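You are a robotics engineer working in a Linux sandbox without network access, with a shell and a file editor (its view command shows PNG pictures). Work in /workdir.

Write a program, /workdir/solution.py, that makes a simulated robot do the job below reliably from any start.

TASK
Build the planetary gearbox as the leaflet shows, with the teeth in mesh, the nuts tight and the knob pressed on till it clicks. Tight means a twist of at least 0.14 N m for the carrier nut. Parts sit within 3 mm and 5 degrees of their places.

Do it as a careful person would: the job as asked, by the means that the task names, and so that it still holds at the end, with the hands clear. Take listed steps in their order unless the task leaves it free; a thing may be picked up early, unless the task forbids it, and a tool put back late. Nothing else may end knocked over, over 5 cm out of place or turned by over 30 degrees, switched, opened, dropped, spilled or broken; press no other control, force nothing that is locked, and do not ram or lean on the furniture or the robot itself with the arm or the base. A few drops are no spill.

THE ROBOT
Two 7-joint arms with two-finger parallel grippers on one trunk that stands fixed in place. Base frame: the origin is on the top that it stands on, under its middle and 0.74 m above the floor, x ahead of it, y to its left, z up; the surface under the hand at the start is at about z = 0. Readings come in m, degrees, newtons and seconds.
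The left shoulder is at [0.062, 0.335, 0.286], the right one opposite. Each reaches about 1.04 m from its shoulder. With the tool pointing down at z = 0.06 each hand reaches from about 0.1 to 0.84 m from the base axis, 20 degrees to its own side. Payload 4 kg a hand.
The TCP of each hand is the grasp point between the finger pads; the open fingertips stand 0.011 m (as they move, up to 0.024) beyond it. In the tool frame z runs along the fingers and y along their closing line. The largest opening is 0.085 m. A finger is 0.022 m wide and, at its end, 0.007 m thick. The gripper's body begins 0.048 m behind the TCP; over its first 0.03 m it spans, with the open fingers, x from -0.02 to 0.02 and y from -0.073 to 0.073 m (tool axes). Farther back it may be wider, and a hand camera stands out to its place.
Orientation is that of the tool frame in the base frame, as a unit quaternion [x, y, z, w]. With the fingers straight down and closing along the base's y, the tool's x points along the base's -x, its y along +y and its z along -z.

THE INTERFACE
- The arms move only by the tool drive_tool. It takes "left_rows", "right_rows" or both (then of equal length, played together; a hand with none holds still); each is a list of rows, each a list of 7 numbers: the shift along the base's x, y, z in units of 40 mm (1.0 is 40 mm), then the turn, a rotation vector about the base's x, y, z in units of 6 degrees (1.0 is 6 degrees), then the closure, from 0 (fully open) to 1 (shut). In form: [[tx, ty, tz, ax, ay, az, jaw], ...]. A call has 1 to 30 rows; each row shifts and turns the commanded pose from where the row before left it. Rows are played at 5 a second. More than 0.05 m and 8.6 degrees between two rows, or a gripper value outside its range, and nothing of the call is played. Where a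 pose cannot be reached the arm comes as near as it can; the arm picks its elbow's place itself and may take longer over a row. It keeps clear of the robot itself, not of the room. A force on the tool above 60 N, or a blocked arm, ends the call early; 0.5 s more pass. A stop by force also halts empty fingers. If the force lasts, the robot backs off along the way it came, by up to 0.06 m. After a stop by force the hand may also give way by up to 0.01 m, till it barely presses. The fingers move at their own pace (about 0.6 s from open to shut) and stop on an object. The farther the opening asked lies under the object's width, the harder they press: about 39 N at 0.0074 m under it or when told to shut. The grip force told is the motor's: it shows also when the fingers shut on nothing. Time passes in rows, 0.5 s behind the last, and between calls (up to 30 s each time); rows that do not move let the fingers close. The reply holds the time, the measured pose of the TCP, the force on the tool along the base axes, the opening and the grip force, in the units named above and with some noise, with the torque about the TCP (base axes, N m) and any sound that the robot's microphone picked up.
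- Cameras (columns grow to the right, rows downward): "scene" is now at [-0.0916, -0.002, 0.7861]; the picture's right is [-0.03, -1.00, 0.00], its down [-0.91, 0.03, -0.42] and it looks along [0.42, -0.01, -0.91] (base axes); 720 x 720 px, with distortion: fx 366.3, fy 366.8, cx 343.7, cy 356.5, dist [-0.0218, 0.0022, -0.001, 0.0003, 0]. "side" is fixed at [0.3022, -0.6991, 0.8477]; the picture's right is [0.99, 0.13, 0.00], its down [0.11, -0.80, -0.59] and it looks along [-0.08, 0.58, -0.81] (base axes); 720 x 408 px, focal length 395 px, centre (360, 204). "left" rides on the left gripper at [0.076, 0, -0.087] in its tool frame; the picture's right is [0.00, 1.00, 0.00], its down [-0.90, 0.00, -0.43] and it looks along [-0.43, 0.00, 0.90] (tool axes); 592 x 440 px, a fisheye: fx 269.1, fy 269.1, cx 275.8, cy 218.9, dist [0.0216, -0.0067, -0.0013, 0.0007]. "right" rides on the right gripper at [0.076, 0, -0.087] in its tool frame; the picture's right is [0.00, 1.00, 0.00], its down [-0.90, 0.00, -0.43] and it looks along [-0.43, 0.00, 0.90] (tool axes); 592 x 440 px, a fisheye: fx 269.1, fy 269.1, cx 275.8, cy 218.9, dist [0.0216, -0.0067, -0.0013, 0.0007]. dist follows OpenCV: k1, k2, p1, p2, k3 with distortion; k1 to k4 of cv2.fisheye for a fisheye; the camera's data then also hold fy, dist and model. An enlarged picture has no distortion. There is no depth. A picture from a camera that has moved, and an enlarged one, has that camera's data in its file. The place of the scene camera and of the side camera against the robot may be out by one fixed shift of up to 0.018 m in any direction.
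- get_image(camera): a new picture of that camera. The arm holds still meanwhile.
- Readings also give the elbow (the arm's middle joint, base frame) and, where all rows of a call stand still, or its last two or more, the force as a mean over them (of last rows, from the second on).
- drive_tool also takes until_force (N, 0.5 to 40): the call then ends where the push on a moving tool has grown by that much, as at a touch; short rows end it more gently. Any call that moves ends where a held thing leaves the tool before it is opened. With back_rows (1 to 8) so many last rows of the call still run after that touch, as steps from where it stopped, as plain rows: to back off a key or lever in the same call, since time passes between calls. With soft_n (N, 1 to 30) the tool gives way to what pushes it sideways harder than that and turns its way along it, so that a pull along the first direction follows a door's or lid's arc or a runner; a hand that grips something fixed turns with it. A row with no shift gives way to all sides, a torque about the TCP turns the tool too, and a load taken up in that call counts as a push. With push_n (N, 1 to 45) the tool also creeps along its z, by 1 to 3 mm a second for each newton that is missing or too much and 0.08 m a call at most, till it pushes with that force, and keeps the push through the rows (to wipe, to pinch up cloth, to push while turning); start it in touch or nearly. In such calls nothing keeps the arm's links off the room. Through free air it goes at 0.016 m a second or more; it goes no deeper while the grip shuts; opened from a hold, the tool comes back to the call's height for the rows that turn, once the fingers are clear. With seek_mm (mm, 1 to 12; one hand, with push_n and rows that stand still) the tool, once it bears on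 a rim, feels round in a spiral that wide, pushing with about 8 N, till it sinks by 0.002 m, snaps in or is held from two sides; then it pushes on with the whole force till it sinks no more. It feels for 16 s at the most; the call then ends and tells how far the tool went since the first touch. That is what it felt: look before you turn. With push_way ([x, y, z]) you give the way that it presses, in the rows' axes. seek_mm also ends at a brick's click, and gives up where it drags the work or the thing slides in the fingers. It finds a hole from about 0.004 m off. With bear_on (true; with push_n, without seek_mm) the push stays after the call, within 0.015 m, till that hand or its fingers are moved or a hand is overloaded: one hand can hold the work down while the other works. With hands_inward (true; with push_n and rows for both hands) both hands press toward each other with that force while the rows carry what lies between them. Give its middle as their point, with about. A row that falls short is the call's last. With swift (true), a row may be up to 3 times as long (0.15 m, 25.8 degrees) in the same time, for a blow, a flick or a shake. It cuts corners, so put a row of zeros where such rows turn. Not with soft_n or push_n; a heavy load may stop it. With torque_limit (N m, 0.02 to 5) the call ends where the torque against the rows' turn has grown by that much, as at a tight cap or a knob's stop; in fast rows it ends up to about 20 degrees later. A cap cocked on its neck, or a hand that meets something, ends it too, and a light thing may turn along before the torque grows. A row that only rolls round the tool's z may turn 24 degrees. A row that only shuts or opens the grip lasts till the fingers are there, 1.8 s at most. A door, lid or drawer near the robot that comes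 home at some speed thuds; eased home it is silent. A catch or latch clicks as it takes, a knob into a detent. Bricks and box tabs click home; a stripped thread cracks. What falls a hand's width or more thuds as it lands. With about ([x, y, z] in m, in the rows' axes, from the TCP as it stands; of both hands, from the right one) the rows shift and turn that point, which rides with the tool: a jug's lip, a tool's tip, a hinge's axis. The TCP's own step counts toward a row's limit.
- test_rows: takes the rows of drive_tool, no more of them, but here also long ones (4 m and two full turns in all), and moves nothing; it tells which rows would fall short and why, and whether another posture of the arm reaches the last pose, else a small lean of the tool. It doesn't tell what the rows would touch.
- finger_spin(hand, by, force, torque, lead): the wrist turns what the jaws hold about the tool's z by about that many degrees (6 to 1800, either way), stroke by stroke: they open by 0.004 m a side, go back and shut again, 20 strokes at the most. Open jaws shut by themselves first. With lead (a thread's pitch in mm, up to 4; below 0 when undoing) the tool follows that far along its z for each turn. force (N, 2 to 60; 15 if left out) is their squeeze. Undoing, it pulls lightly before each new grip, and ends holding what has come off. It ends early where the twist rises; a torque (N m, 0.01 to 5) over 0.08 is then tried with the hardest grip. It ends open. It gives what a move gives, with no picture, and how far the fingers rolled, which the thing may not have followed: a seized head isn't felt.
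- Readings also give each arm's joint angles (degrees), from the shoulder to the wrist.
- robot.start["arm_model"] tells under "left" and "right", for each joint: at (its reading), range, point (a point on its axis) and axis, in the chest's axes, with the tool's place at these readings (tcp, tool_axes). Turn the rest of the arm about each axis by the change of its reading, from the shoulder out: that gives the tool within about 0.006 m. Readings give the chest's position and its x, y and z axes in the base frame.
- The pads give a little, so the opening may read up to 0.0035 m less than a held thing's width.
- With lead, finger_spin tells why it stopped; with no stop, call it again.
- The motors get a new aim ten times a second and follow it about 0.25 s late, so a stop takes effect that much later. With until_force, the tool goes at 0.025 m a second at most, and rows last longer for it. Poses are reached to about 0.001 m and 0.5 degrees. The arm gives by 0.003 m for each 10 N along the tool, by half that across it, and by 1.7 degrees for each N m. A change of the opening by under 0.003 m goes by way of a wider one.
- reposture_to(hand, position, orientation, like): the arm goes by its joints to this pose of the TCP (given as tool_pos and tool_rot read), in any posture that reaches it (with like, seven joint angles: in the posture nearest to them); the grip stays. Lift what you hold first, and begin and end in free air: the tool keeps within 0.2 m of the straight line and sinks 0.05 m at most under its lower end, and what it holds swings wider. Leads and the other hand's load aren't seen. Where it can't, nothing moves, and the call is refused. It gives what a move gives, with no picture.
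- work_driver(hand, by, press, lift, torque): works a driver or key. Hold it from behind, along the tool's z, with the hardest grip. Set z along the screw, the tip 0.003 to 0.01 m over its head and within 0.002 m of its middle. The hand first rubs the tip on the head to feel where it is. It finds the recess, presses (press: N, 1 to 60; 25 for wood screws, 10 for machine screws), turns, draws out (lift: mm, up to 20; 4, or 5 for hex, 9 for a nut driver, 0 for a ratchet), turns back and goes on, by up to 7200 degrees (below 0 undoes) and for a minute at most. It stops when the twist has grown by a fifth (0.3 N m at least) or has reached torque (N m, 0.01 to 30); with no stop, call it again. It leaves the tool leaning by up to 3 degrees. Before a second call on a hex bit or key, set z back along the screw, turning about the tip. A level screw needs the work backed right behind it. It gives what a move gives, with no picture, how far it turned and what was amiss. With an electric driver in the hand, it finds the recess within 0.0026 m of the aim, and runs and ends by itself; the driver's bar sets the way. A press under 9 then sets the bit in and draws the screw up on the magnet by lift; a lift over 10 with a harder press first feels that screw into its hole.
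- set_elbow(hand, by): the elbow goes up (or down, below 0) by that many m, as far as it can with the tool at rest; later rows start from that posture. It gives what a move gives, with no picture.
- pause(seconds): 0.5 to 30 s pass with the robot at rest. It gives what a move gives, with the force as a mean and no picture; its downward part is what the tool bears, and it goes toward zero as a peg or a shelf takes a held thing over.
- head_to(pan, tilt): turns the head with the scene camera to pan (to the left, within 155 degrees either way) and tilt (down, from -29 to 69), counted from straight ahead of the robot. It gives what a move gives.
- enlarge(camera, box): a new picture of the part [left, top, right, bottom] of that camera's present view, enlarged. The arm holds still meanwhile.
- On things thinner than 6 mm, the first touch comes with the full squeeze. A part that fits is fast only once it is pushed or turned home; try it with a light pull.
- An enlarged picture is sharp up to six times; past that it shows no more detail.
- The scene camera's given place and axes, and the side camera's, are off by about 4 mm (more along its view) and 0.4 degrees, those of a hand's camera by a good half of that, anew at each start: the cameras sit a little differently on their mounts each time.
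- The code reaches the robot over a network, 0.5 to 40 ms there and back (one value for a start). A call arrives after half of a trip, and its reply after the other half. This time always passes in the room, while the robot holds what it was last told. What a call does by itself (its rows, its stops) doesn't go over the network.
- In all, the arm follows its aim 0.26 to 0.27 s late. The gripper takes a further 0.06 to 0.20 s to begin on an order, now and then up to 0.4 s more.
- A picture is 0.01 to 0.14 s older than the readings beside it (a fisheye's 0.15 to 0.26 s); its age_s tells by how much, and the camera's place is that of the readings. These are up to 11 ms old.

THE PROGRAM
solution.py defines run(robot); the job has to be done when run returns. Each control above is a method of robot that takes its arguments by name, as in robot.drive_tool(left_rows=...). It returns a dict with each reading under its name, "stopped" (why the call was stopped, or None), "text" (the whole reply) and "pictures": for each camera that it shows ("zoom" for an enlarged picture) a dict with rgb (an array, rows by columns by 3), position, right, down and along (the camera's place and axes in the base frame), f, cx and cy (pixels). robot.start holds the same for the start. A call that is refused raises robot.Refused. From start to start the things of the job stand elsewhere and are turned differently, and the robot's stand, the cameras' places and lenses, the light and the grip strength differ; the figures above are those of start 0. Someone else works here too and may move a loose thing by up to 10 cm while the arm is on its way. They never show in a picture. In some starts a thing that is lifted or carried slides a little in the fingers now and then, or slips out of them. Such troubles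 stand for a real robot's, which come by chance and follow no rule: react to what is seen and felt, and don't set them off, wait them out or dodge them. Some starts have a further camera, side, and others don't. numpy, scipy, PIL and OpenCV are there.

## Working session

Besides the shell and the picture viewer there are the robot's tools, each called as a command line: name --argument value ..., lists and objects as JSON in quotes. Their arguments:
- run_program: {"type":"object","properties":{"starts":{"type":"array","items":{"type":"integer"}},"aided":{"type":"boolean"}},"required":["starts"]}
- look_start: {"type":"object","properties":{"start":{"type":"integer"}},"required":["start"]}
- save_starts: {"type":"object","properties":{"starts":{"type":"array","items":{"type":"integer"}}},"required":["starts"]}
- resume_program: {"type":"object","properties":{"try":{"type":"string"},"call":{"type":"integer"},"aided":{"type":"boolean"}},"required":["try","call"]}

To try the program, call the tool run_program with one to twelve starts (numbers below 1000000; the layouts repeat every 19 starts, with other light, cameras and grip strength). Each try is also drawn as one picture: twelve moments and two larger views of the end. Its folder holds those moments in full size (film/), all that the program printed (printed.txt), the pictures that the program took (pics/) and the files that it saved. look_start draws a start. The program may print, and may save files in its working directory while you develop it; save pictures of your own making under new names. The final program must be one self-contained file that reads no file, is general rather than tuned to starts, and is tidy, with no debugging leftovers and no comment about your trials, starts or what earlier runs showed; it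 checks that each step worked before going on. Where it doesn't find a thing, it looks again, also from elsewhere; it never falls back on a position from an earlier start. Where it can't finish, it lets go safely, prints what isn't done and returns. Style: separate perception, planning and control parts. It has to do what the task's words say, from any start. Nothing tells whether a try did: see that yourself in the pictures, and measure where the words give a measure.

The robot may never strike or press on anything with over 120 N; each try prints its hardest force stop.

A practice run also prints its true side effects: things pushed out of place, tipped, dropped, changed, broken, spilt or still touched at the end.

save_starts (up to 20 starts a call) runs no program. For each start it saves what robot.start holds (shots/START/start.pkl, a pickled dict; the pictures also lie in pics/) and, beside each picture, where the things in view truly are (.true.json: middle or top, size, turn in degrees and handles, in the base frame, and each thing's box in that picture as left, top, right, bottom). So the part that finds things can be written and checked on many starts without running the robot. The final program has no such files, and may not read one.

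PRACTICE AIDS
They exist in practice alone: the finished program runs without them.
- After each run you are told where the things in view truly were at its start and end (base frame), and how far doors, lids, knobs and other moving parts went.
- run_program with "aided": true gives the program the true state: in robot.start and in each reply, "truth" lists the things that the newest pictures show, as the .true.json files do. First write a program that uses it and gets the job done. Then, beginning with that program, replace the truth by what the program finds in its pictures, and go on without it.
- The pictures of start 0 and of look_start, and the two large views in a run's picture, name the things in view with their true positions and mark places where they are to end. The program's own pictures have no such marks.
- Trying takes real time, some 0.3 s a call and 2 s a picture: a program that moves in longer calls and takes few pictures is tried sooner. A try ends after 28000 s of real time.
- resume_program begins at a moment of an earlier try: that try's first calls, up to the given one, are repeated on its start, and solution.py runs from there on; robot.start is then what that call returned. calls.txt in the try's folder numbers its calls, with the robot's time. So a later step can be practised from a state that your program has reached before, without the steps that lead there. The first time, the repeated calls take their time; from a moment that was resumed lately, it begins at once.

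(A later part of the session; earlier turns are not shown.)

```bash
cd /workdir; cat src/b_vision.py | head -420
```

```text
# ======================================================================
# Perception: cameras and colours
# ======================================================================

# Log ratios red/green and blue/green, less those of the table top.
HUES = {'table': (0, 0), 'grey': (0.15, 0.15), 'blue': (-0.2, 0.5), 'yellow': (0.27, -0.85),
        'orange': (0.68, -0.45), 'red': (1.08, 0.03), 'green': (-0.48, -0.26)}
LABELS = {name: k for k, name in enumerate([*HUES, 'dark', 'unseen'])}
GLARE = np.log(235)


def remap(image, pixels, outside=np.nan):
    """Samples a float image at pixels of any shape."""
    flat = pixels.reshape(-1, 2).astype(np.float32)
    grid = np.resize(flat, (len(flat) // 1000 + 1, 1000, 2))
    values = cv2.remap(image, grid, None, cv2.INTER_LINEAR, borderValue=[outside] * 4)
    return values.reshape(-1, *image.shape[2:])[:len(flat)].reshape(pixels.shape[:-1] + image.shape[2:])


def chroma(log):
    return np.stack([log[..., 0] - log[..., 1], log[..., 2] - log[..., 1]], -1)


class Camera:
    """What has been learnt about a camera: its error on the mount and how it renders the table's colour."""

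    def __init__(self):
        self.error = np.zeros(6)      # shift (m) and turn (rad) in its own axes
        self.shift = np.zeros(3)      # shift in the base frame
        self.table = None
        self.calibrated = False


class View:
    """A picture with its geometry."""

    def __init__(self, picture, camera):
        self.picture, self.camera = picture, camera
        u, _, vt = np.linalg.svd(np.array([picture['right'], picture['down'], picture['along']]).T)
        self.given_axes = u @ vt
        self.given_origin = np.array(picture['position'], float)

    def frame(self, error=None):
        error = self.camera.error if error is None else error
        origin = self.given_origin + self.given_axes @ error[:3] + self.camera.shift
        return origin, self.given_axes @ Rotation.from_rotvec(error[3:]).as_matrix()

    @property
    def origin(self):
        return self.frame()[0]

    def project(self, points, error=None):
        """Pixels of points; far outside the picture for those behind the camera."""
        origin, axes = self.frame(error)
        local = (points - origin) @ axes
        depth = np.maximum(local[..., 2], 1e-6)
        x, y = local[..., 0] / depth, local[..., 1] / depth
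        picture = self.picture
        if picture.get('model') == 'fisheye':
            k, r = picture['dist'], np.hypot(x, y) + 1e-12
            t = np.arctan(r)
            gain = np.where(t < 1.05, t * (1 + k[0] * t**2 + k[1] * t**4 + k[2] * t**6 + k[3] * t**8) / r, 100)
            x, y = x * gain, y * gain
        elif 'dist' in picture:
            k1, k2, p1, p2, k3 = picture['dist']
            s = np.minimum(x * x + y * y, 4)
            gain = 1 + k1 * s + k2 * s**2 + k3 * s**3
            x, y = x * gain + 2 * p1 * x * y + p2 * (s + 2 * x * x), y * gain + p1 * (s + 2 * y * y) + 2 * p2 * x * y
        pixels = np.stack([picture['cx'] + picture['f'] * x, picture['cy'] + picture.get('fy', picture['f']) * y], -1)
        return np.clip(pixels - 0.5, -1e4, 1e4)

    def sample(self, image, points, outside=np.nan):
        return remap(image, self.project(points), outside)

    def scale(self, point):
        """Pixels per m at a point."""
        return self.picture['f'] / np.linalg.norm(point - self.origin)

    @cached_property
    def log(self):
        return np.log(cv2.GaussianBlur(self.picture['rgb'].astype(np.float32), (0, 0), 0.6) + 8)

    def learn_table_colour(self, points):
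        """Takes the commonest light colour at these points for the table's."""
        log = self.sample(self.log, points).reshape(-1, 3)
        log = log[log[:, 1] > 4.2]
        if len(log) < 300:
            raise Setback('the table is not in view')
        hue = chroma(log)
        alike = np.linalg.norm(hue[::len(hue) // 200, None] - hue, axis=-1) < 0.04
        self.camera.table = np.median(log[alike[alike.sum(1).argmax()]], 0)

    def labels(self, log, light):
        """The colour class of each log colour, where the bare table has this log brightness."""
        hue = chroma(log - self.camera.table)
        shade = log.max(-1) - light
        nearest_hue = np.stack([np.linalg.norm(hue - h, axis=-1) for h in HUES.values()]).argmin(0)
        dull = (nearest_hue <= LABELS['grey']) | (shade < -1.5)
        cases = {'unseen': np.isnan(shade), 'grey': log.min(-1) > GLARE, 'dark': dull & (shade < -0.62)}
        return np.select(list(cases.values()), [LABELS[name] for name in cases], nearest_hue).astype(np.uint8)

    def mask(self, colour):
        """Where the picture has a colour, as a float image."""
        if colour == 'dark':
            light = np.percentile(self.log.max(-1), 95)
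            return (self.log.max(-1) < min(light, self.camera.table[1] + 0.2) - 0.55).astype(np.float32)
        return (self.labels(self.log, self.camera.table[1] - 0.6) == LABELS[colour]).astype(np.float32)


# ======================================================================
# Perception: the table from afar
# ======================================================================

CELL = 2.5 * MM
MAP = np.stack(np.meshgrid(np.arange(-0.5, 1.0, CELL), np.arange(-1.0, 1.0, CELL), [0.008], indexing='ij'), -1)[:, :, 0]
AHEAD = np.s_[240:380:2, 260:540:2]


def disc(radius):
    size = 2 * int(round(radius / CELL)) + 1
    return cv2.getStructuringElement(cv2.MORPH_ELLIPSE, (size, size))


def cell_of(point):
    index = np.round((np.asarray(point)[:2] - MAP[0, 0, :2]) / CELL).astype(int)
    return tuple(np.clip(index, 0, np.array(MAP.shape[:2]) - 1))


def hidden_by(spheres, origin):
    """The map cells that these spheres (x, y, z, radius) hide from a point."""
    rays = (MAP[::3, ::3] - origin).astype(np.float32)
    rays /= np.linalg.norm(rays, axis=-1, keepdims=True)
    hidden = np.zeros(rays.shape[:2], bool)
    for centre, radius in zip((spheres[:, :3] - origin).astype(np.float32), spheres[:, 3]):
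        distance = np.linalg.norm(centre)
        if distance > 1.2 * radius + 0.01:
            hidden |= rays @ centre > np.sqrt(distance**2 - radius**2)
    return cv2.resize(hidden.astype(np.uint8), MAP.shape[1::-1], interpolation=cv2.INTER_NEAREST) > 0


class Overview:
    """A picture laid out on the table's plane and sorted into colours."""

    def __init__(self, view, robot_spheres):
        self.view = view
        hidden = hidden_by(robot_spheres, view.origin)
        if view.camera.table is None:
            view.learn_table_colour(MAP[AHEAD][~hidden[AHEAD]])
        log = view.sample(view.log, MAP)
        tint = cv2.blur(np.nan_to_num(log) - view.camera.table.astype(np.float32), (3, 3))
        plain = (np.linalg.norm(chroma(tint), axis=-1) < 0.06) & (abs(tint[..., 1]) < 0.33) & ~hidden
        self.table = cv2.morphologyEx(plain.astype(np.uint8), cv2.MORPH_OPEN, disc(0.008)) > 0
        weight = cv2.blur(self.table.astype(np.float32), (41, 41))
        total = cv2.blur(np.where(self.table[..., None], log, 0).astype(np.float32), (41, 41))
        bare = (total + 0.02 * view.camera.table) / (weight[..., None] + 0.02)
        self.labels = view.labels(log, bare[..., 1])
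        self.contrast = abs(log - bare).max(-1) + 2 * np.linalg.norm(chroma(log - bare), axis=-1)
        self.masked = hidden | (self.labels == LABELS['unseen'])
        sharp = view.picture['f'] * view.origin[2] / ((MAP - view.origin)**2).sum(-1) > 1 / (5 * MM)
        self.clear = sharp & (cv2.dilate(self.masked.astype(np.uint8), disc(0.025)) == 0)

    def blobs(self, colour, allowed, gaps=CELL):
        """The patches of a colour, each as the map points in it."""
        mask = ((self.labels == LABELS[colour]) & allowed).astype(np.uint8)
        count, index, stats, _ = cv2.connectedComponentsWithStats(cv2.morphologyEx(mask, cv2.MORPH_CLOSE, disc(gaps)))
        for k in range(1, count):
            if stats[k, cv2.CC_STAT_AREA] * CELL**2 > (7 * MM)**2:
                yield MAP[index == k]

    def things(self, room):
        """What lies on the table where it can be seen well."""
        free = room.open_table(MAP)
        found = []
        for part, least, most in ((RING, 0.09, 0.17), (SUN, 0.02, 0.08), (PLANET, 0.02, 0.08),
                                  (CARRIER, 0.04, 0.11), (KNOB, 0.018, 0.065)):
            for points in self.blobs(part.colour, free, 2 * CELL):
                centre = circle_centre(points) if part is RING else points.mean(0) * [1, 1, 0]
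                if least < bounding_box(points)[1][0] < most and len(points) * CELL**2 > (15 * MM)**2:
                    lobes = (((points - centre) @ [1, 1j, 0])**3).sum()
                    found.append(Thing(part, centre, np.angle(lobes, deg=True) / 3 if part.period else 0.0))
        found += self.oblongs('base', (PLATE_HALF, PLATE_HALF), 'grey', free) + self.oblongs('rack', RACK_HALF, 'dark', free)
        bulk = np.vstack([thing.solids() for thing in found] + [np.zeros((0, 4))])
        found += [Thing(NUT, spot) for spot in self.specks(free) if (level_distance(bulk, spot) > bulk[:, 2] + 0.008).all()]
        return [thing for thing in found if self.clear[cell_of(thing.foot)] and self.stands_alone(thing)]

    def specks(self, free):
        """Places where something of a nut's size differs from the table round it."""
        inner, outer = disc(0.0075).astype(np.float32), disc(0.027) - np.pad(disc(0.017), 4).astype(np.float32)
        contrast = np.fmin(self.contrast, 0.8).astype(np.float32)
        round_about = cv2.filter2D(contrast, -1, outer / outer.sum())
        scores = cv2.filter2D(contrast, -1, inner / inner.sum()) - round_about
        dull = np.isin(self.labels, [LABELS[name] for name in ('table', 'grey', 'dark')]).astype(np.float32)
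        peaks = (scores == cv2.dilate(scores, disc(0.015))) & (scores > 0.36) & (round_about < 0.3)
        peaks &= cv2.blur(dull, (9, 9)) > 0.7
        return MAP[peaks & (cv2.erode(free.astype(np.uint8), disc(0.015)) > 0)] * [1, 1, 0]

    def oblongs(self, kind, half, colour, free):
        """The thing with this outline, if the picture has its colour inside of it and the table outside."""
        shown = free & ~self.masked
        table = self.labels == LABELS['table']
        image = cv2.blur((((self.labels == LABELS[colour]) * 1.0 - table) * shown).astype(np.float32), (3, 3))
        points, normals = outline(*half, 12)
        probes = np.vstack([points - 0.005 * normals, points + 0.005 * normals])
        weights = np.repeat([1, -1], len(points)) / len(points)

        def best_of(centres, yaws):
            scores = np.array([remap(image, (centres[:, None] + probes @ spin(UP, yaw).T - MAP[0, 0])[..., 1::-1] / CELL, 0) @ weights
                               for yaw in yaws])
            turn, place = np.unravel_index(scores.argmax(), scores.shape)
            return scores.max(), centres[place], yaws[turn]

        centres = MAP[::2, ::2][cv2.blur((shown & ~table).astype(np.float32), (9, 9))[::2, ::2] > 0.8] * [1, 1, 0]
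        if not len(centres):
            return []
        _, centre, yaw = best_of(centres, np.arange(0, 90 if half[0] == half[1] else 180, 4.0))
        nearby = np.stack(np.meshgrid(*[np.arange(-5, 6) * MM] * 2, [0]), -1).reshape(-1, 3)
        score, centre, yaw = best_of(centre + nearby, yaw + np.arange(-4, 4.1, 0.5))
        return [Thing(kind, centre, yaw)] if score > 1.15 else []

    def stands_alone(self, thing):
        """Whether the table shows round a part, as it doesn't round one that is printed or built in."""
        if not isinstance(thing.kind, Part):
            return True
        cells = [cell_of(thing.foot + (thing.kind.radius + 0.017) * unit(a)) for a in range(0, 360, 15)]
        shown = [self.labels[cell] == LABELS['table'] for cell in cells if not self.masked[cell]]
        return sum(shown) > 0.3 * len(shown)


def outline(half_length, half_breadth, count):
    """Points on the sides of a rectangle, so many on each, and the outward normals there."""
    normals = np.repeat(unit(np.arange(4) * 90.0), count, 0)
    points = normals + np.cross(UP, normals) * np.tile(np.linspace(-0.92, 0.92, count), 4)[:, None]
    return points * [half_length, half_breadth, 0], normals


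def bounding_box(points):
    """Middle, (length, breadth) and heading of the least rectangle round some points."""
    (x, y), (a, b), angle = cv2.minAreaRect(points[:, :2].astype(np.float32))
    return np.array([x, y, 0]), (max(a, b) + CELL, min(a, b) + CELL), angle if a >= b else angle + 90


def circle_centre(points):
    terms = np.column_stack([2 * points[:, :2], np.ones(len(points))])
    return np.append(np.linalg.lstsq(terms, (points[:, :2]**2).sum(1), rcond=None)[0][:2], 0)


def camera_shift(origin, seen, known):
    """The shift of a camera that takes the places it has seen to the known ones."""
    pairs = [(a.foot, b.foot) for a in seen for b in known
             if a.kind == b.kind and level_distance(a.foot, b.foot) < 0.035]
    if not pairs:
        return np.zeros(3)
    a, b = np.array(pairs).transpose(1, 0, 2)

    def misfit(shift):
        moved = origin + shift + (a - origin) * (origin[2] + shift[2]) / origin[2]
        return np.concatenate([(moved - b)[:, :2].ravel() / 0.003, shift / 0.015])

    return least_squares(misfit, np.zeros(3), loss='soft_l1').x


def read_room(overviews, shoulders):
    """The table's edges and the leaflet's foot, from where the table's colour shows."""
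    table = np.any([overview.table for overview in overviews], 0).astype(np.uint8)
    _, index, stats, _ = cv2.connectedComponentsWithStats(table)
    table = index == 1 + stats[1:, cv2.CC_STAT_AREA].argmax()
    centre, _, yaw = bounding_box(MAP[table])
    ahead = unit(nearest(yaw + 90, heading_of(centre), 180))
    across = np.cross(UP, ahead)
    edges = [(normal, (MAP[table] @ normal).max() + CELL) for normal in (ahead, -ahead, across, -across)]
    walls = []
    for normal, limit in edges:
        beyond = (abs(MAP @ normal - limit - 0.03) < 0.01) & (level_distance(MAP, centre) < 0.7)
        labels = np.concatenate([overview.labels[beyond & ~overview.masked] for overview in overviews])
        if (limit - shoulders @ normal).min() > 0.13 and np.sum(labels == LABELS['dark']) <= 0.2 * len(labels):
            walls.append((normal, limit))
    feet = []
    for place in np.arange(-edges[3][1] + 0.05, edges[2][1] - 0.05, 0.005):
        line = place * across + (edges[0][1] - np.arange(0.15, 0.36, CELL))[:, None] * ahead
        shows = [table[cell_of(point)] for point in line]
        if any(shows) and not shows[0]:
            feet.append(line[shows.index(True)] + 0.004 * ahead)
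    return Room(edges, walls, longest_line(np.array(feet), heading_of(ahead)) if len(feet) > 30 else None)


def longest_line(points, heading):
    """Middle, normal and half length of the line, about square to a heading, that most of the points lie on."""
    normals = unit(heading + np.arange(-20, 20.1, 0.5))
    depths = normals @ points.T
    near = abs(depths[:, :, None] - depths[:, None]) < 0.005
    turn, through = np.unravel_index(near.sum(-1).argmax(), depths.shape)
    normal, along = normals[turn], np.cross(UP, normals[turn])
    first, last = np.sort(points[near[turn, through]] @ along)[[0, -1]]
    return normal * depths[turn, through] + along * (first + last) / 2, normal, (last - first) / 2


# ======================================================================
# Perception: parts and base close up
# ======================================================================

def on_circles(rows, count):
    """Points on level circles, and the outward normals there."""
    normals = np.tile(unit(np.arange(count) * 360 / count), (len(rows), 1))
    rows = np.repeat(rows, count, 0)
    return rows[:, [0, 1, 3]] + normals * rows[:, 2:3], normals


class Matcher:
    """Scores places of a model by the edges and colours that a picture has there."""

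    def __init__(self, view, near, blur):
        self.view = view
        scale = view.scale(near)
        self.sigma = max(blur * scale, 0.7)
        smooth = cv2.GaussianBlur(view.log, (0, 0), self.sigma)
        gx, gy = (cv2.Sobel(smooth, cv2.CV_32F, *order, scale=self.sigma / 8) for order in ((1, 0), (0, 1)))
        xx, yy, xy = (gx * gx).sum(-1), (gy * gy).sum(-1), (gx * gy).sum(-1)
        self.edges = np.stack([xx - yy, 2 * xy], -1) / (xx + yy + 0.035**2)[..., None]

    def edge_score(self, points, normals, shifts):
        """For each shift, how well the picture's edges run along those of the model."""
        middle = points + shifts.mean(0)
        run = self.view.project(middle + np.cross(UP, normals) * MM) - self.view.project(middle)
        angle = 2 * np.arctan2(run[:, 0], -run[:, 1])
        found = self.view.sample(self.edges, points + shifts[:, None], 0)
        return np.maximum(found[..., 0] * np.cos(angle) + found[..., 1] * np.sin(angle), 0).mean(1)

    def part_score(self, thing, shifts, mask):
        (rims, normals), (paint, _) = on_circles(thing.kind.rims, 24), on_circles(thing.kind.paint, 12)
        painted = self.view.sample(mask, thing.place(paint) + shifts[:, None], 0).mean(1)
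        scores = painted.copy()
        worth = painted >= 0.6 * painted.max()
        scores[worth] += 2 * self.edge_score(thing.place(rims), thing.place(normals) - thing.foot, shifts[worth])
        return scores


def find_edges(view, image, points, normals, span, falling=False):
    """Looks along each normal for the clearest edge. Gives its pixel, the normal in pixels per m, and its strength."""
    steps = np.linspace(-span, span, 33)
    profile = view.sample(image, points[:, None] + steps[:, None] * normals[:, None])
    slope = gaussian_filter1d(profile, 1.3, axis=1, order=1, mode='nearest')
    strength = np.nan_to_num(-slope if falling else np.linalg.norm(slope, axis=-1))
    k = (strength * (1 - 0.5 * (steps / span)**2))[:, 1:-1].argmax(1) + 1
    a, b, c = (strength[np.arange(len(k)), k + d] for d in (-1, 0, 1))
    offset = steps[k] + (steps[1] - steps[0]) * np.clip(0.5 * (a - c) / np.minimum(a - 2 * b + c, -1e-9), -1, 1)
    run = view.project(points + np.cross(UP, normals) * MM) - view.project(points)
    across = run[:, ::-1] * [1, -1] / (np.linalg.norm(run, axis=1, keepdims=True) + 1e-9)
    return view.project(points + offset[:, None] * normals), across / view.scale(points.mean(0)), b * (b >= np.maximum(a, c))


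def refine_part(view, thing, slack, hinge):
    """Fits a part's rims to the picture. Gives the part and the share of the rims that found their edge.

    slack holds how far it may lie from the guess: along z (m), and turned about the hinge and across it (degrees).
    """
    points, normals = on_circles(thing.kind.rims, 60)
    top = UP * thing.kind.rims[0, 3]
    priors = np.array([0.01, 0.01, slack[0], slack[1], slack[2], 10 if thing.kind.period else 0.001])

    def posed(x):
        x = x * priors
        lean = Rotation.from_rotvec(x[3] * hinge + x[4] * np.cross(UP, hinge), degrees=True).as_matrix() @ thing.lean
        return Thing(thing.kind, thing.foot + x[:3] + (thing.lean - lean) @ top, thing.yaw + x[5], True, lean)

    x = np.zeros(6)
    wide = 2.5 if thing.kind is RING else 1
    for span in np.array([1.1, 0.8, 0.6]) * MM * wide:
        now = posed(x)
        pixels, across, strength = find_edges(view, view.log, now.place(points), now.place(normals) - now.foot, span)
        seen = strength > 0.12 * span / MM / 16

        def misfit(x):
            return ((view.project(posed(x).place(points)) - pixels) * across).sum(1)[seen] / (0.15 * MM * wide)

        def robust(x):
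            e = misfit(x)
            return np.concatenate([0.4 * np.sign(e) * np.sqrt(np.log1p(e * e)), x])

        x = least_squares(robust, x, diff_step=1e-4, x_scale=0.1, max_nfev=25).x
    return posed(x), (abs(misfit(x)) < 1.5).sum() / len(points)


def locate_part(view, guess, span, heights=(0,), slack=(0.3 * MM, 0.1, 0.1), hinge=unit(0), turn=0, shun=()):
    """Searches for a part within span of the guess, at these heights over it and turned by up to turn.

    Places near the things in shun are passed over. Gives None if the part isn't there.
    """
    part = guess.kind
    step = (1.2 if part in (RING, CARRIER) else 0.8) * MM
    matcher, mask = Matcher(view, guess.foot, 0.45 * step), view.mask(part.colour)
    line = np.arange(-int(span / step), int(span / step) + 1) * step
    best, best_score = None, -1
    for height in heights:
        shifts = np.stack(np.meshgrid(line, line, [height]), -1).reshape(-1, 3)
        for other in shun:
            shifts = shifts[np.linalg.norm(guess.foot + shifts - other.foot, axis=1) > 0.012]
        for yaw in guess.yaw + np.arange(-turn, turn + 1, 2) if len(shifts) else ():
            scores = matcher.part_score(Thing(part, guess.foot, yaw, lean=guess.lean), shifts, mask)
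            if scores.max() > best_score:
                best, best_score = Thing(part, guess.foot + shifts[scores.argmax()], yaw, lean=guess.lean), scores.max()
    if best is None:
        return None
    thing, support = refine_part(view, best, slack, hinge)
    painted = view.sample(mask, thing.place(on_circles(part.paint, 24)[0]), 0).mean()
    return thing if support > 0.4 and painted > 0.5 else None


def greyness(view):
    """An image that is 1 on bare metal, 0 on the table and undefined on other colours."""
    log = cv2.GaussianBlur(view.log, (0, 0), 0.8) - view.camera.table.astype(np.float32)
    grey = np.array(HUES['grey'], np.float32)
    hue = chroma(log)
    share = hue @ grey / (grey @ grey)
    other = (np.linalg.norm(hue - np.clip(share, -0.5, 1.3)[..., None] * grey, axis=-1) > 0.2) | (log.max(-1) < -1.5)
    return np.select([view.log.min(-1) > GLARE, other], [1, np.nan], np.clip(share, 0, 1)).astype(np.float32)


def locate_base(views, guess, spans=(4, 2, 1.5), calibrate=False):
```

```bash
cd /workdir; sed -n 420,530p src/b_vision.py
```

```text
def locate_base(views, guess, spans=(4, 2, 1.5), calibrate=False):
    """Fits the outline of the base's plate, and with calibrate the camera's error too. None if it isn't there."""
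    points, normals = outline(PLATE_HALF, PLATE_HALF, 50)
    points += (PLATE_TOP - PLATE_BEVEL) * UP
    camera = views[0].camera
    images = [greyness(view) for view in views]
    priors = np.array([0.03, 0.03, 10] + [0.003] * 3 + [0.007] * 3)
    start = camera.error

    def posed(x):
        x = x * priors[:len(x)]
        return Thing('base', guess.foot + [x[0], x[1], 0], guess.yaw + x[2], True), start + x[3:] if calibrate else start

    x = np.zeros(9 if calibrate else 3)
    for span in np.array(spans) * MM:
        base, camera.error = posed(x)
        border, outward = base.place(points), base.place(normals) - base.foot
        edges = []
        for view, image in zip(views, images):
            pixels, across, strength = find_edges(view, image, border, outward, span, falling=True)
            from_within = ((view.origin - border) * outward).sum(1) < 0
            edges.append((view, pixels, across, from_within & (strength > min(0.2 * span / MM / 16, 0.08))))

        def misfit(x):
            base, error = posed(x)
            return np.concatenate([((view.project(base.place(points), error) - pixels) * across).sum(1)[seen]
                                   for view, pixels, across, seen in edges])

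        def robust(x):
            e = misfit(x) / (span / 6)
            return np.concatenate([0.4 * np.sign(e) * np.sqrt(np.log1p(e * e)), x])

        x = least_squares(robust, x, diff_step=1e-4, x_scale=0.1, max_nfev=30).x
    sides = np.concatenate([np.flatnonzero(seen) // 50 for *_, seen in edges])[abs(misfit(x)) < 0.5 * MM]
    fitted = min(np.sum(sides % 2 == 0), np.sum(sides % 2 == 1)) >= 12 * len(views)
    base, camera.error = posed(x) if fitted else (None, start)
    return base


def turn_to_pins(views, base):
    """The base, turned by the quarter turns that put its pins where the pictures have them."""
    points, normals = on_circles(circles(*around(36, 5.9, 15), *around(36, 1.6, 60)), 24)
    matchers = [Matcher(view, base.foot, 0.4 * MM) for view in views]
    turned = [Thing('base', base.foot, base.yaw + 90 * k, True) for k in range(4)]
    return max(turned, key=lambda b: sum(m.edge_score(b.place(points), b.place(normals) - b.foot, np.zeros((1, 3)))[0]
                                         for m in matchers))


# ======================================================================
# Perception: what is known of the table
# ======================================================================

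class Scene:
    """The room, the base with what is built on it, and the things that lie about."""

    def __init__(self):
        self.room = Room()
        self.base = self.rack = None
        self.loose, self.built = [], []

    def solids(self, but=None):
        things = [thing for thing in (self.base, self.rack, *self.loose) if thing and thing is not but and thing.doubt < 2]
        things += [Thing(seat.part, seat.foot(self.base, seat.height), self.base.yaw, True) for seat in self.built]
        return np.vstack([thing.solids() for thing in things] + [np.zeros((0, 4))])

    def lying(self, part):
        return [thing for thing in self.loose if thing.kind is part]

    def missing(self):
        """The parts of which fewer are known than the kit has."""
        return [part for part in PARTS if sum(thing.doubt == 0 for thing in self.lying(part))
                + sum(seat.part is part for seat in self.built) < part.count]

    def update(self, overview):
        seen = overview.things(self.room)
        for thing in seen:
            if thing.kind == 'base' and not (self.base and level_distance(self.base.foot, thing.foot) < 0.02):
                thing.yaw = nearest(thing.yaw, self.base.yaw, 90) if self.base else thing.yaw
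                self.base = thing
            elif thing.kind == 'rack' and not (self.rack and level_distance(self.rack.foot, thing.foot) < 0.018):
                self.move_rack(thing)
        fixtures = np.vstack([thing.solids() for thing in (self.base, self.rack) if thing] + [np.zeros((0, 4))])
        seen = [thing for thing in seen if isinstance(thing.kind, Part)
                and (level_distance(fixtures, thing.foot) > fixtures[:, 2] + 0.004).all()]
        for thing in self.loose:
            near = [other for other in seen if other.kind is thing.kind and level_distance(other.foot, thing.foot) < 0.018]
            if near:
                seen.remove(near[0])
                thing.doubt = max(thing.doubt - 1, 0)
            elif thing.kind is not BEARING and thing.foot[2] < 0.005 and overview.clear[cell_of(thing.foot)]:
                thing.doubt += 1
        self.loose = [thing for thing in self.loose if thing.doubt < 3] + seen

    def move_rack(self, rack):
        """Notes the rack's place, and that of the bearings on it."""
        pegs = np.array([(k * RACK_PITCH, 0, PEG_TOP) for k in range(-2, 3)])
        if self.rack:
            rack.yaw = nearest(rack.yaw, self.rack.yaw, 180)
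            for thing in self.lying(BEARING):
                distances = np.linalg.norm(self.rack.place(pegs) - thing.foot, axis=1)
                if distances.min() < 0.02:
                    thing.foot, thing.exact, thing.doubt = rack.place(pegs)[distances.argmin()], False, 0
        else:
            self.loose += [Thing(BEARING, foot) for foot in rack.place(pegs)]
        self.rack = rack
```

```bash
cd /workdir; cat src/c_plan.py
```

```text
# ======================================================================
# Planning: the robot's body and the room
# ======================================================================

UPPER_ARM, FOREARM, WRIST_TO_TCP = 0.4208, 0.3143, 0.3095
FULL_OPENING = 0.085
HOVER = 0.085                         # height at which a part's foot travels
EASY_JOINTS = np.array([(-170, 170), (-115, 115), (-170, 170), (12, 143), (-130, 130), (12, 115), (-155, 155)])
PARKED = np.array([0, -15, 0, 65, 0, 110, 0.0])


def chain(first, last, count):
    return np.linspace(first, last, count, axis=-2)


# Spheres (x, y, z, radius): the head's post in the base frame, the hand in the tool frame.
POST = np.vstack([chain((0, 0, 0, 0.047), (0, 0, 0.04, 0.04), 2),
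                  *[chain((-0.11, y, z, 0.018), (0.047, y, z, 0.018), 8) for y in (-0.015, 0.015) for z in (0.075, 0.105)],
                  chain((0, 0, 0.1, 0.026), (-0.16, 0, 0.8, 0.026), 26), [(-0.14, 0, 0.82, 0.09)]])
HAND = np.array([(0, -0.045, -0.066, 0.028), (0, 0, -0.072, 0.028), (0, 0.045, -0.066, 0.028),
                 (0, 0, -0.105, 0.045), (0, 0, -0.145, 0.046), (0, 0, -0.195, 0.047), (0, 0, -0.25, 0.047),
                 (0.076, 0, -0.095, 0.024), (0.058, -0.025, -0.16, 0.025), (0.058, 0.025, -0.16, 0.025),
                 (-0.052, 0, -0.115, 0.028)])


def tip_reach(opening):
    """How far the fingertips stand beyond the TCP."""
    return 0.011 + 0.05715 * (np.sqrt(1 - (0.643 - (FULL_OPENING - opening) / 0.1143)**2) - 0.766)


def finger_spheres(opening):
    rows = [(x, 3.5, 3.5, 3.7) for x in (-7.5, 0, 7.5)] + [(x, 5, 14, 7) for x in (-5, 5)] + [(0, 9, 30, 13), (0, 20, 50, 21)]
    return np.array([(x * MM, side * (opening / 2 + out * MM), tip_reach(opening) - up * MM, radius * MM)
                     for x, out, up, radius in rows for side in (-1, 1)])


def tool_axes(facing, tilt=0.0):
    """Tool axes with the camera on the side of this heading and the fingers tilted toward it from straight down."""
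    facing, tilt = np.broadcast_arrays(np.float64(facing), np.radians(tilt))
    cos, sin = np.cos(tilt)[..., None], np.sin(tilt)[..., None]
    x, z = unit(facing) * cos + UP * sin, unit(facing) * sin - UP * cos
    return np.stack([x, np.cross(z, x), z], -1)


def carried(spheres, positions, axes):
    """Spheres of the tool frame at each of these poses."""
    centres = positions[:, None] + spheres[:, :3] @ axes.transpose(0, 2, 1)
    return np.concatenate([centres, np.broadcast_to(spheres[:, 3:], (len(positions), len(spheres), 1))], -1)


def gap(moving, fixed):
    """For each set of moving spheres, its least distance to the fixed ones."""
    a, b = moving[..., :3], fixed[:, :3]
    squares = (a * a).sum(-1)[..., None] + (b * b).sum(-1) - 2 * a @ b.T
    return ((np.sqrt(np.maximum(squares, 0)) - fixed[:, 3]).min(-1) - moving[..., 3]).min(-1)


def gap_to_solids(moving, solids):
    """The same, to upright cylinders (x, y, radius, top)."""
    low = moving[(moving[..., 2] - moving[..., 3]) < 0.1]
    if len(low) and len(solids):
        solids = solids[((solids[:, :2] > low[:, :2].min(0) - 0.1) & (solids[:, :2] < low[:, :2].max(0) + 0.1)).all(1)]
    if not len(low) or not len(solids):
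        return np.ones(len(moving))
    a, b = moving[..., :2], solids[:, :2]
    level = np.sqrt(np.maximum((a * a).sum(-1)[..., None] + (b * b).sum(-1) - 2 * a @ b.T, 0)) - solids[:, 2]
    distances = np.hypot(np.maximum(level, 0), np.maximum(moving[..., 2:3] - solids[:, 3], 0))
    return (distances.min(-1) - moving[..., 3]).min(-1)


class Kinematics:
    """One arm's geometry, for many postures at a time."""

    def __init__(self, model, chest):
        points = np.vstack([model['point'], model['tcp']]) + chest
        axes = np.vstack([model['axis'], model['tool_axes']])
        axes /= np.linalg.norm(axes, axis=1, keepdims=True)
        for k, angle in enumerate(model['at']):
            turn = spin(axes[k], -np.float64(angle))
            points[k + 1:] = (points[k + 1:] - points[k]) @ turn.T + points[k]
            axes[k + 1:] = axes[k + 1:] @ turn.T
        self.points, self.axes = points, axes
        self.foot = points[0] * [1, 1, 0]
        self.shoulder = self.foot + UP * points[1, 2]
        self.handed = np.sign(axes[0, 2])
        self.column = chain((*self.foot, 0.049), (*self.shoulder, 0.049), 10)

    def forward(self, postures):
        """The TCP, the tool's axes, and the joints' points and axes."""
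        turn = np.tile(np.eye(3), (len(postures), 1, 1))
        points, axes = [np.tile(self.points[0], (len(postures), 1))], []
        for k in range(7):
            axes.append(turn @ self.axes[k])
            turn = turn @ spin(self.axes[k], postures[:, k])
            points.append(points[-1] + turn @ (self.points[k + 1] - self.points[k]))
        return points[-1], turn @ self.axes[7:].T, np.stack(points[:-1], 1), np.stack(axes, 1)

    def solve(self, positions, axes):
        """Postures with the elbow upright for these poses, and which of them do reach."""
        wrist = positions - WRIST_TO_TCP * axes[..., 2] - self.shoulder
        heading, out = heading_of(wrist), np.hypot(wrist[:, 0], wrist[:, 1])
        elbow = np.arccos(np.clip(((wrist**2).sum(1) - UPPER_ARM**2 - FOREARM**2) / (2 * UPPER_ARM * FOREARM), -0.9, 0.99))
        lift = np.arctan2(out, wrist[:, 2]) - np.arctan2(FOREARM * np.sin(elbow), UPPER_ARM + FOREARM * np.cos(elbow))
        postures = np.zeros((len(positions), 7))
        postures[:, 0] = self.handed * heading
        postures[:, [1, 3, 5]] = np.degrees(np.stack([lift, elbow, np.maximum(np.pi - lift - elbow, 0.5)], 1))
        postures[:, 6] = self.handed * nearest(heading_of(axes[..., 0]) - heading, 0)
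        free = [0, 1, 3, 4, 5, 6]
        for _ in range(14):
            tcp, tool, points, hinges = self.forward(postures)
            error = np.hstack([positions - tcp, 0.3 * np.radians(rotation_between(tool, axes))])
            effect = np.concatenate([np.cross(hinges, tcp[:, None] - points), 0.3 * hinges], 2)[:, free]
            normal = effect @ effect.transpose(0, 2, 1) + 1e-5 * np.eye(6)
            step = np.degrees(np.linalg.solve(normal, effect @ error[..., None])[..., 0])
            postures[:, free] += step * 25 / np.maximum(abs(step).max(1, keepdims=True), 25)
        return nearest(postures, 0), np.linalg.norm(error, axis=1) < 0.3 * MM

    def spheres(self, postures, extra):
        """Those of the upper arm, of the forearm, and of the hand with these further ones."""
        tcp, tool, points, _ = self.forward(postures)

        def link(first, last, radius, count):
            return np.pad(chain(points[:, first], points[:, last], count), ((0, 0), (0, 0), (0, 1)), constant_values=radius)

        return link(1, 3, 0.056, 9), link(3, 5, 0.054, 7), carried(np.vstack([HAND, extra]), tcp, tool)

    def body(self, posture):
        """All spheres of the arm in one posture."""
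        return np.vstack([self.column, *(part[0] for part in self.spheres(posture[None], finger_spheres(0.06)))])


@dataclass
class Room:
    """The table's edges and the walls, as (outward normal, limit), and the leaflet that leans at the far edge."""
    edges: list = field(default_factory=list)
    walls: list = field(default_factory=list)
    leaflet: tuple = None             # the middle of its foot, the way it leans and half its width

    def leaflet_gap(self, points):
        if self.leaflet is None:
            return np.ones(points.shape[:-1])
        middle, back, half = self.leaflet
        slope = np.radians(58)
        face = np.maximum((points - middle) @ (UP * np.cos(slope) - back * np.sin(slope)), points[..., 2] - 0.29)
        return np.hypot(np.maximum(face, 0), np.maximum(abs((points - middle) @ np.cross(UP, back)) - half, 0))

    def open_table(self, points, margin=0.006):
        """Which points lie on the table, away from its edges and from the leaflet."""
        inside = self.leaflet_gap(points * [1, 1, 0]) > margin
        for normal, limit in self.edges:
            inside &= points @ normal < limit - margin
        return inside

    def gaps(self, spheres):
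        """For each set of spheres, its least distance to the walls and to the leaflet."""
        walls = np.min([limit - spheres[..., :3] @ normal for normal, limit in self.walls + [(UP, 10)]], 0)
        return (walls - spheres[..., 3]).min(-1), (self.leaflet_gap(spheres[..., :3]) - spheres[..., 3]).min(-1)


# ======================================================================
# Planning: stances and routes
# ======================================================================

@dataclass
class Stance:
    """A pose of the hand in which it holds a part that stands at some place."""
    side: str
    part: Part
    facing: float
    tilt: float
    sign: int             # the part's axis lies on the tool's -y side (1) or on its +y side (-1)
    cost: float = 0.0

    @property
    def axes(self):
        return tool_axes(self.facing, self.tilt)

    @property
    def hold(self):
        """The part's foot in the tool frame."""
        part, sin = self.part, np.sin(np.radians(self.tilt))
        tips = max(part.tips, part.ledge + 4.3 * MM) if self.tilt else part.tips
        return np.array([-11 * MM * sin, -self.sign * part.offset, tip_reach(part.width)]) - tips * self.axes[2]

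    def position(self, foot):
        return foot - self.axes @ self.hold

    def load(self):
        """Spheres that stand for the part, in the tool frame."""
        yaw = self.facing - 90 * self.sign
        solids = Thing(self.part, np.zeros(3), yaw, True).solids()[::1 + len(self.part.solids) // 15]
        return np.column_stack([self.hold + solids[:, :3] @ self.axes, solids[:, 2]])


def over(foot, height=HOVER):
    return np.array([foot[0], foot[1], height])


def open_width(part):
    return min(part.width + 12 * MM, FULL_OPENING)


class Planner:
    """Chooses where the hands take and put the parts, and how the arms get there."""

    def __init__(self, arms, scene):
        self.arms, self.scene = arms, scene
        self.failures = []

    def other(self, side):
        return next(arm for arm in self.arms.values() if arm.side != side)

    def slack(self, side, postures, extra, solids, other_posture):
        """How freely the arm stands in each posture: 1 is ample, 0 and less is too tight."""
        kinematics = self.arms[side].kinematics
        upper, fore, hand = kinematics.spheres(postures, extra)
        arm = np.concatenate([upper[:, 2:], fore, hand], 1)
        own = hand[:, :, None, :3] - upper[:, None, :7, :3]
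        own = (np.linalg.norm(own, axis=-1) - hand[:, :, None, 3] - upper[:, None, :7, 3]).min((1, 2))
        robot = np.minimum(gap(arm, np.vstack([POST, self.other(side).kinematics.body(other_posture)])),
                           np.minimum(gap(hand, kinematics.column), own))
        walls, leaflet = self.scene.room.gaps(arm)
        table = (hand[:, :len(HAND), 2] - HAND[:, 3]).min(1)
        joints = np.minimum(postures - EASY_JOINTS[:, 0], EASY_JOINTS[:, 1] - postures).min(1)
        return np.min([np.where(joints < 0, joints / 50, 0.4 + joints / 20), (robot - 0.01) / 0.04, (walls - 0.015) / 0.05,
                       (leaflet - 0.008) / 0.04, (table - 0.004) / 0.02, (gap_to_solids(hand, solids) - MM) / 0.008,
                       np.ones(len(postures))], 0)

    def rank(self, stances, feet, solids):
        """Those stances of one arm and part that are free from their foot up to the travelling height, best first."""
        if not stances:
            return []
        side, part = stances[0].side, stances[0].part
        arm, idle = self.arms[side], self.parking(self.other(side).side)
        feet = np.broadcast_to(feet, (len(stances), 3))
        axes = np.array([stance.axes for stance in stances])
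        low = np.array([stance.position(foot) for stance, foot in zip(stances, feet)])
        fingers = finger_spheres(open_width(part))
        slack, alive = np.ones(len(stances)), np.arange(len(stances))
        for share in (0, 0.15, 0.4, 1):
            positions = low[alive] + share * (HOVER - feet[alive, 2:]) * UP
            postures, reached = arm.kinematics.solve(positions, axes[alive])
            slack[alive] = np.minimum(slack[alive], np.where(reached, self.slack(side, postures, fingers, solids, idle), -1))
            postures, alive = postures[slack[alive] > 0], alive[slack[alive] > 0]
            if not len(alive):
                return []
        for k, posture in zip(alive, postures):
            again = sum(s == side and np.linalg.norm(p - low[k]) < 0.03 and np.linalg.norm(rotation_between(a, axes[k])) < 25
                        for s, p, a in self.failures)
            stances[k].cost = 1 / (slack[k] + 0.05) + abs(stances[k].tilt) / 30 + abs(posture[6]) / 150 + 6 * again
        return sorted((stances[k] for k in alive), key=lambda stance: stance.cost)

    def avoid(self, stance, foot):
        """Notes a stance that didn't work."""
        self.failures.append((stance.side, stance.position(foot), stance.axes))

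    def grasps(self, side, thing, tilts=(0,)):
        part = thing.kind
        lines = thing.yaw + np.arange(0, 360, part.period) if part.period else np.arange(0, 360, 15)
        stances = [Stance(side, part, line + 90 * sign, tilt, sign)
                   for line in lines for tilt in tilts for sign in ((1, -1) if part.offset else (1,))]
        return self.rank(stances, thing.foot, self.scene.solids(but=thing))

    def insertions(self, side, seat, signs=(1, -1)):
        base = self.scene.base
        stances = [Stance(side, seat.part, base.yaw + (seat.pin or 0) + line + 90 * sign, 0, sign)
                   for line in seat.lines for sign in (signs if seat.part.offset else (1, -1))]
        return self.rank(stances, seat.foot(base, seat.release), np.zeros((0, 4)))

    def direct(self, thing, seat):
        """Ways to take a part and put it on its seat with one hand, as (cost, grasp)."""
        ways = []
        for side, arm in self.arms.items():
            for grasp in self.grasps(side, thing)[:6]:
                insertions = self.insertions(side, seat, (grasp.sign,))
                if insertions:
                    ways.append((grasp.cost + insertions[0].cost + 1.5 * arm.parked, grasp))
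                    if not thing.kind.offset:
                        break
        return ways

    def spots(self, grasp, thing, seat):
        """Free places where the hand, holding a part like this, can put it down for a better grasp: (cost, foot, stance)."""
        part, base = thing.kind, self.scene.base
        feet = MAP[::12, ::12].reshape(-1, 3) * [1, 1, 0]
        feet = feet[(level_distance(feet, base.foot) < 0.45) & self.scene.room.open_table(feet, part.radius + 0.06)]
        spheres = np.column_stack([feet, np.zeros(len(feet))])[:, None]
        space = np.minimum(gap_to_solids(spheres, self.scene.solids(but=thing)), gap(spheres, POST) - 0.05) - part.radius
        reach = np.array([level_distance(feet, arm.kinematics.foot) for arm in self.arms.values()])
        merit = np.minimum(space, 0.05) - np.maximum(abs(reach - 0.48) - 0.15, 0).sum(0) - 0.03 * level_distance(feet, thing.foot)
        found = []
        for foot in feet[space > 0.02][np.argsort(-merit[space > 0.02])][:24:3]:
            stances = [Stance(grasp.side, part, facing, grasp.tilt, grasp.sign) for facing in range(0, 360, 20)]
            for stance in self.rank(stances, foot, self.scene.solids(but=thing))[:1]:
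                onward = self.direct(Thing(part, foot, stance.facing - 90 * stance.sign, True), seat) if seat else [(0, None)]
                if onward:
                    found.append((stance.cost + min(cost for cost, _ in onward), foot, stance))
            if len(found) == 3:
                break
        return sorted(found, key=lambda spot: spot[0])

    def fetch(self, things, seat):
        """The best of these parts to fetch for a seat, its grasp, and whether it has to be put down on the way."""
        ways = [(cost, thing, grasp, False) for thing in things for cost, grasp in self.direct(thing, seat)]
        if min([way[0] for way in ways], default=99) > 8:
            grasps = [(grasp, thing) for thing in things for side in self.arms
                      for grasp in self.grasps(side, thing, (0, 15, -15, 30, -30, 45, 55))[:3]]
            for grasp, thing in sorted(grasps, key=lambda pair: pair[0].cost):
                if self.spots(grasp, thing, seat):
                    ways.append((grasp.cost + 6, thing, grasp, True))
                    break
        if not ways:
            raise Setback(f'neither hand can get at the {seat.part.name}')
        return min(ways, key=lambda way: way[0])[1:]

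    def parking(self, side, turn=0):
        """A posture high over the table, with the hand's camera looking down."""
        kinematics, room = self.arms[side].kinematics, self.scene.room
        ahead = heading_of(room.edges[0][0]) if room.edges else 0
        postures = np.tile(PARKED, (9, 1))
        offsets = np.array([0, 15, -15, 30, -30, 45, -45, 60, -60])
        postures[:, 0] = kinematics.handed * nearest(ahead + turn + offsets, 0)
        spheres = np.concatenate(kinematics.spheres(postures, finger_spheres(FULL_OPENING)), 1)
        return postures[np.minimum(np.minimum(room.gaps(spheres)[0], gap(spheres, POST)), 0.07).argmax()]

    def waypoints(self, kinematics, start, goal):
        """Postures that a way may lead through; the first two are its ends."""
        tcp, tool, _, _ = kinematics.forward(np.array([start, goal]))
        nodes = [start, goal, (start + goal) / 2]
        for rise in (0.04, 0.12, 0.25):
            postures, reached = kinematics.solve(tcp + rise * UP, tool)
            nodes += list(postures[reached])
        for lift, elbow, wrist in ((10, 120, 50), (25, 95, 60), (0, 105, 75), (15, 75, 90), (40, 60, 80),
                                   (-8, 135, 53), (-20, 115, 85), PARKED[[1, 3, 5]]):
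            nodes += [np.array([node[0], lift, 0, elbow, 0, wrist, node[6]]) for node in nodes[:3]]
        return np.array(nodes)

    def routes(self, side, goal, extra):
        """Lists of postures that lead the arm freely to the goal by straight moves of its joints, quickest first."""
        kinematics, solids, other = self.arms[side].kinematics, self.scene.solids(), self.other(side).posture
        nodes = self.waypoints(kinematics, self.arms[side].posture, goal)
        slack = self.slack(side, nodes, extra, solids, other)
        enough = min(0.5, slack[:2].min() - 0.1)
        nodes = nodes[slack >= enough]

        @cache
        def free(first, last):
            postures = chain(nodes[first], nodes[last], 4 + int(abs(nodes[last] - nodes[first]).max() / 4))
            tcp = kinematics.forward(postures)[0]
            line = chain(tcp[0], tcp[-1], 20)
            if np.linalg.norm(tcp[:, None] - line, axis=-1).min(1).max() > 0.15 or tcp[:, 2].min() < line[:, 2].min() - 0.04:
                return False
            return self.slack(side, postures, extra, solids, other).min() >= enough

        costs = 30 + abs(nodes[:, None] - nodes).max(-1)
        while (before := dijkstra(costs, indices=1, return_predecessors=True)[1])[0] >= 0:
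            path = [0]
            while path[-1] != 1:
                path.append(int(before[path[-1]]))
            legs = list(zip(path, path[1:]))
            blocked = next((leg for leg in legs if not free(*leg)), None)
            if not blocked:
                yield nodes[path[1:]]
            first, last = blocked or legs[0]
            costs[first, last] = costs[last, first] = 0
```

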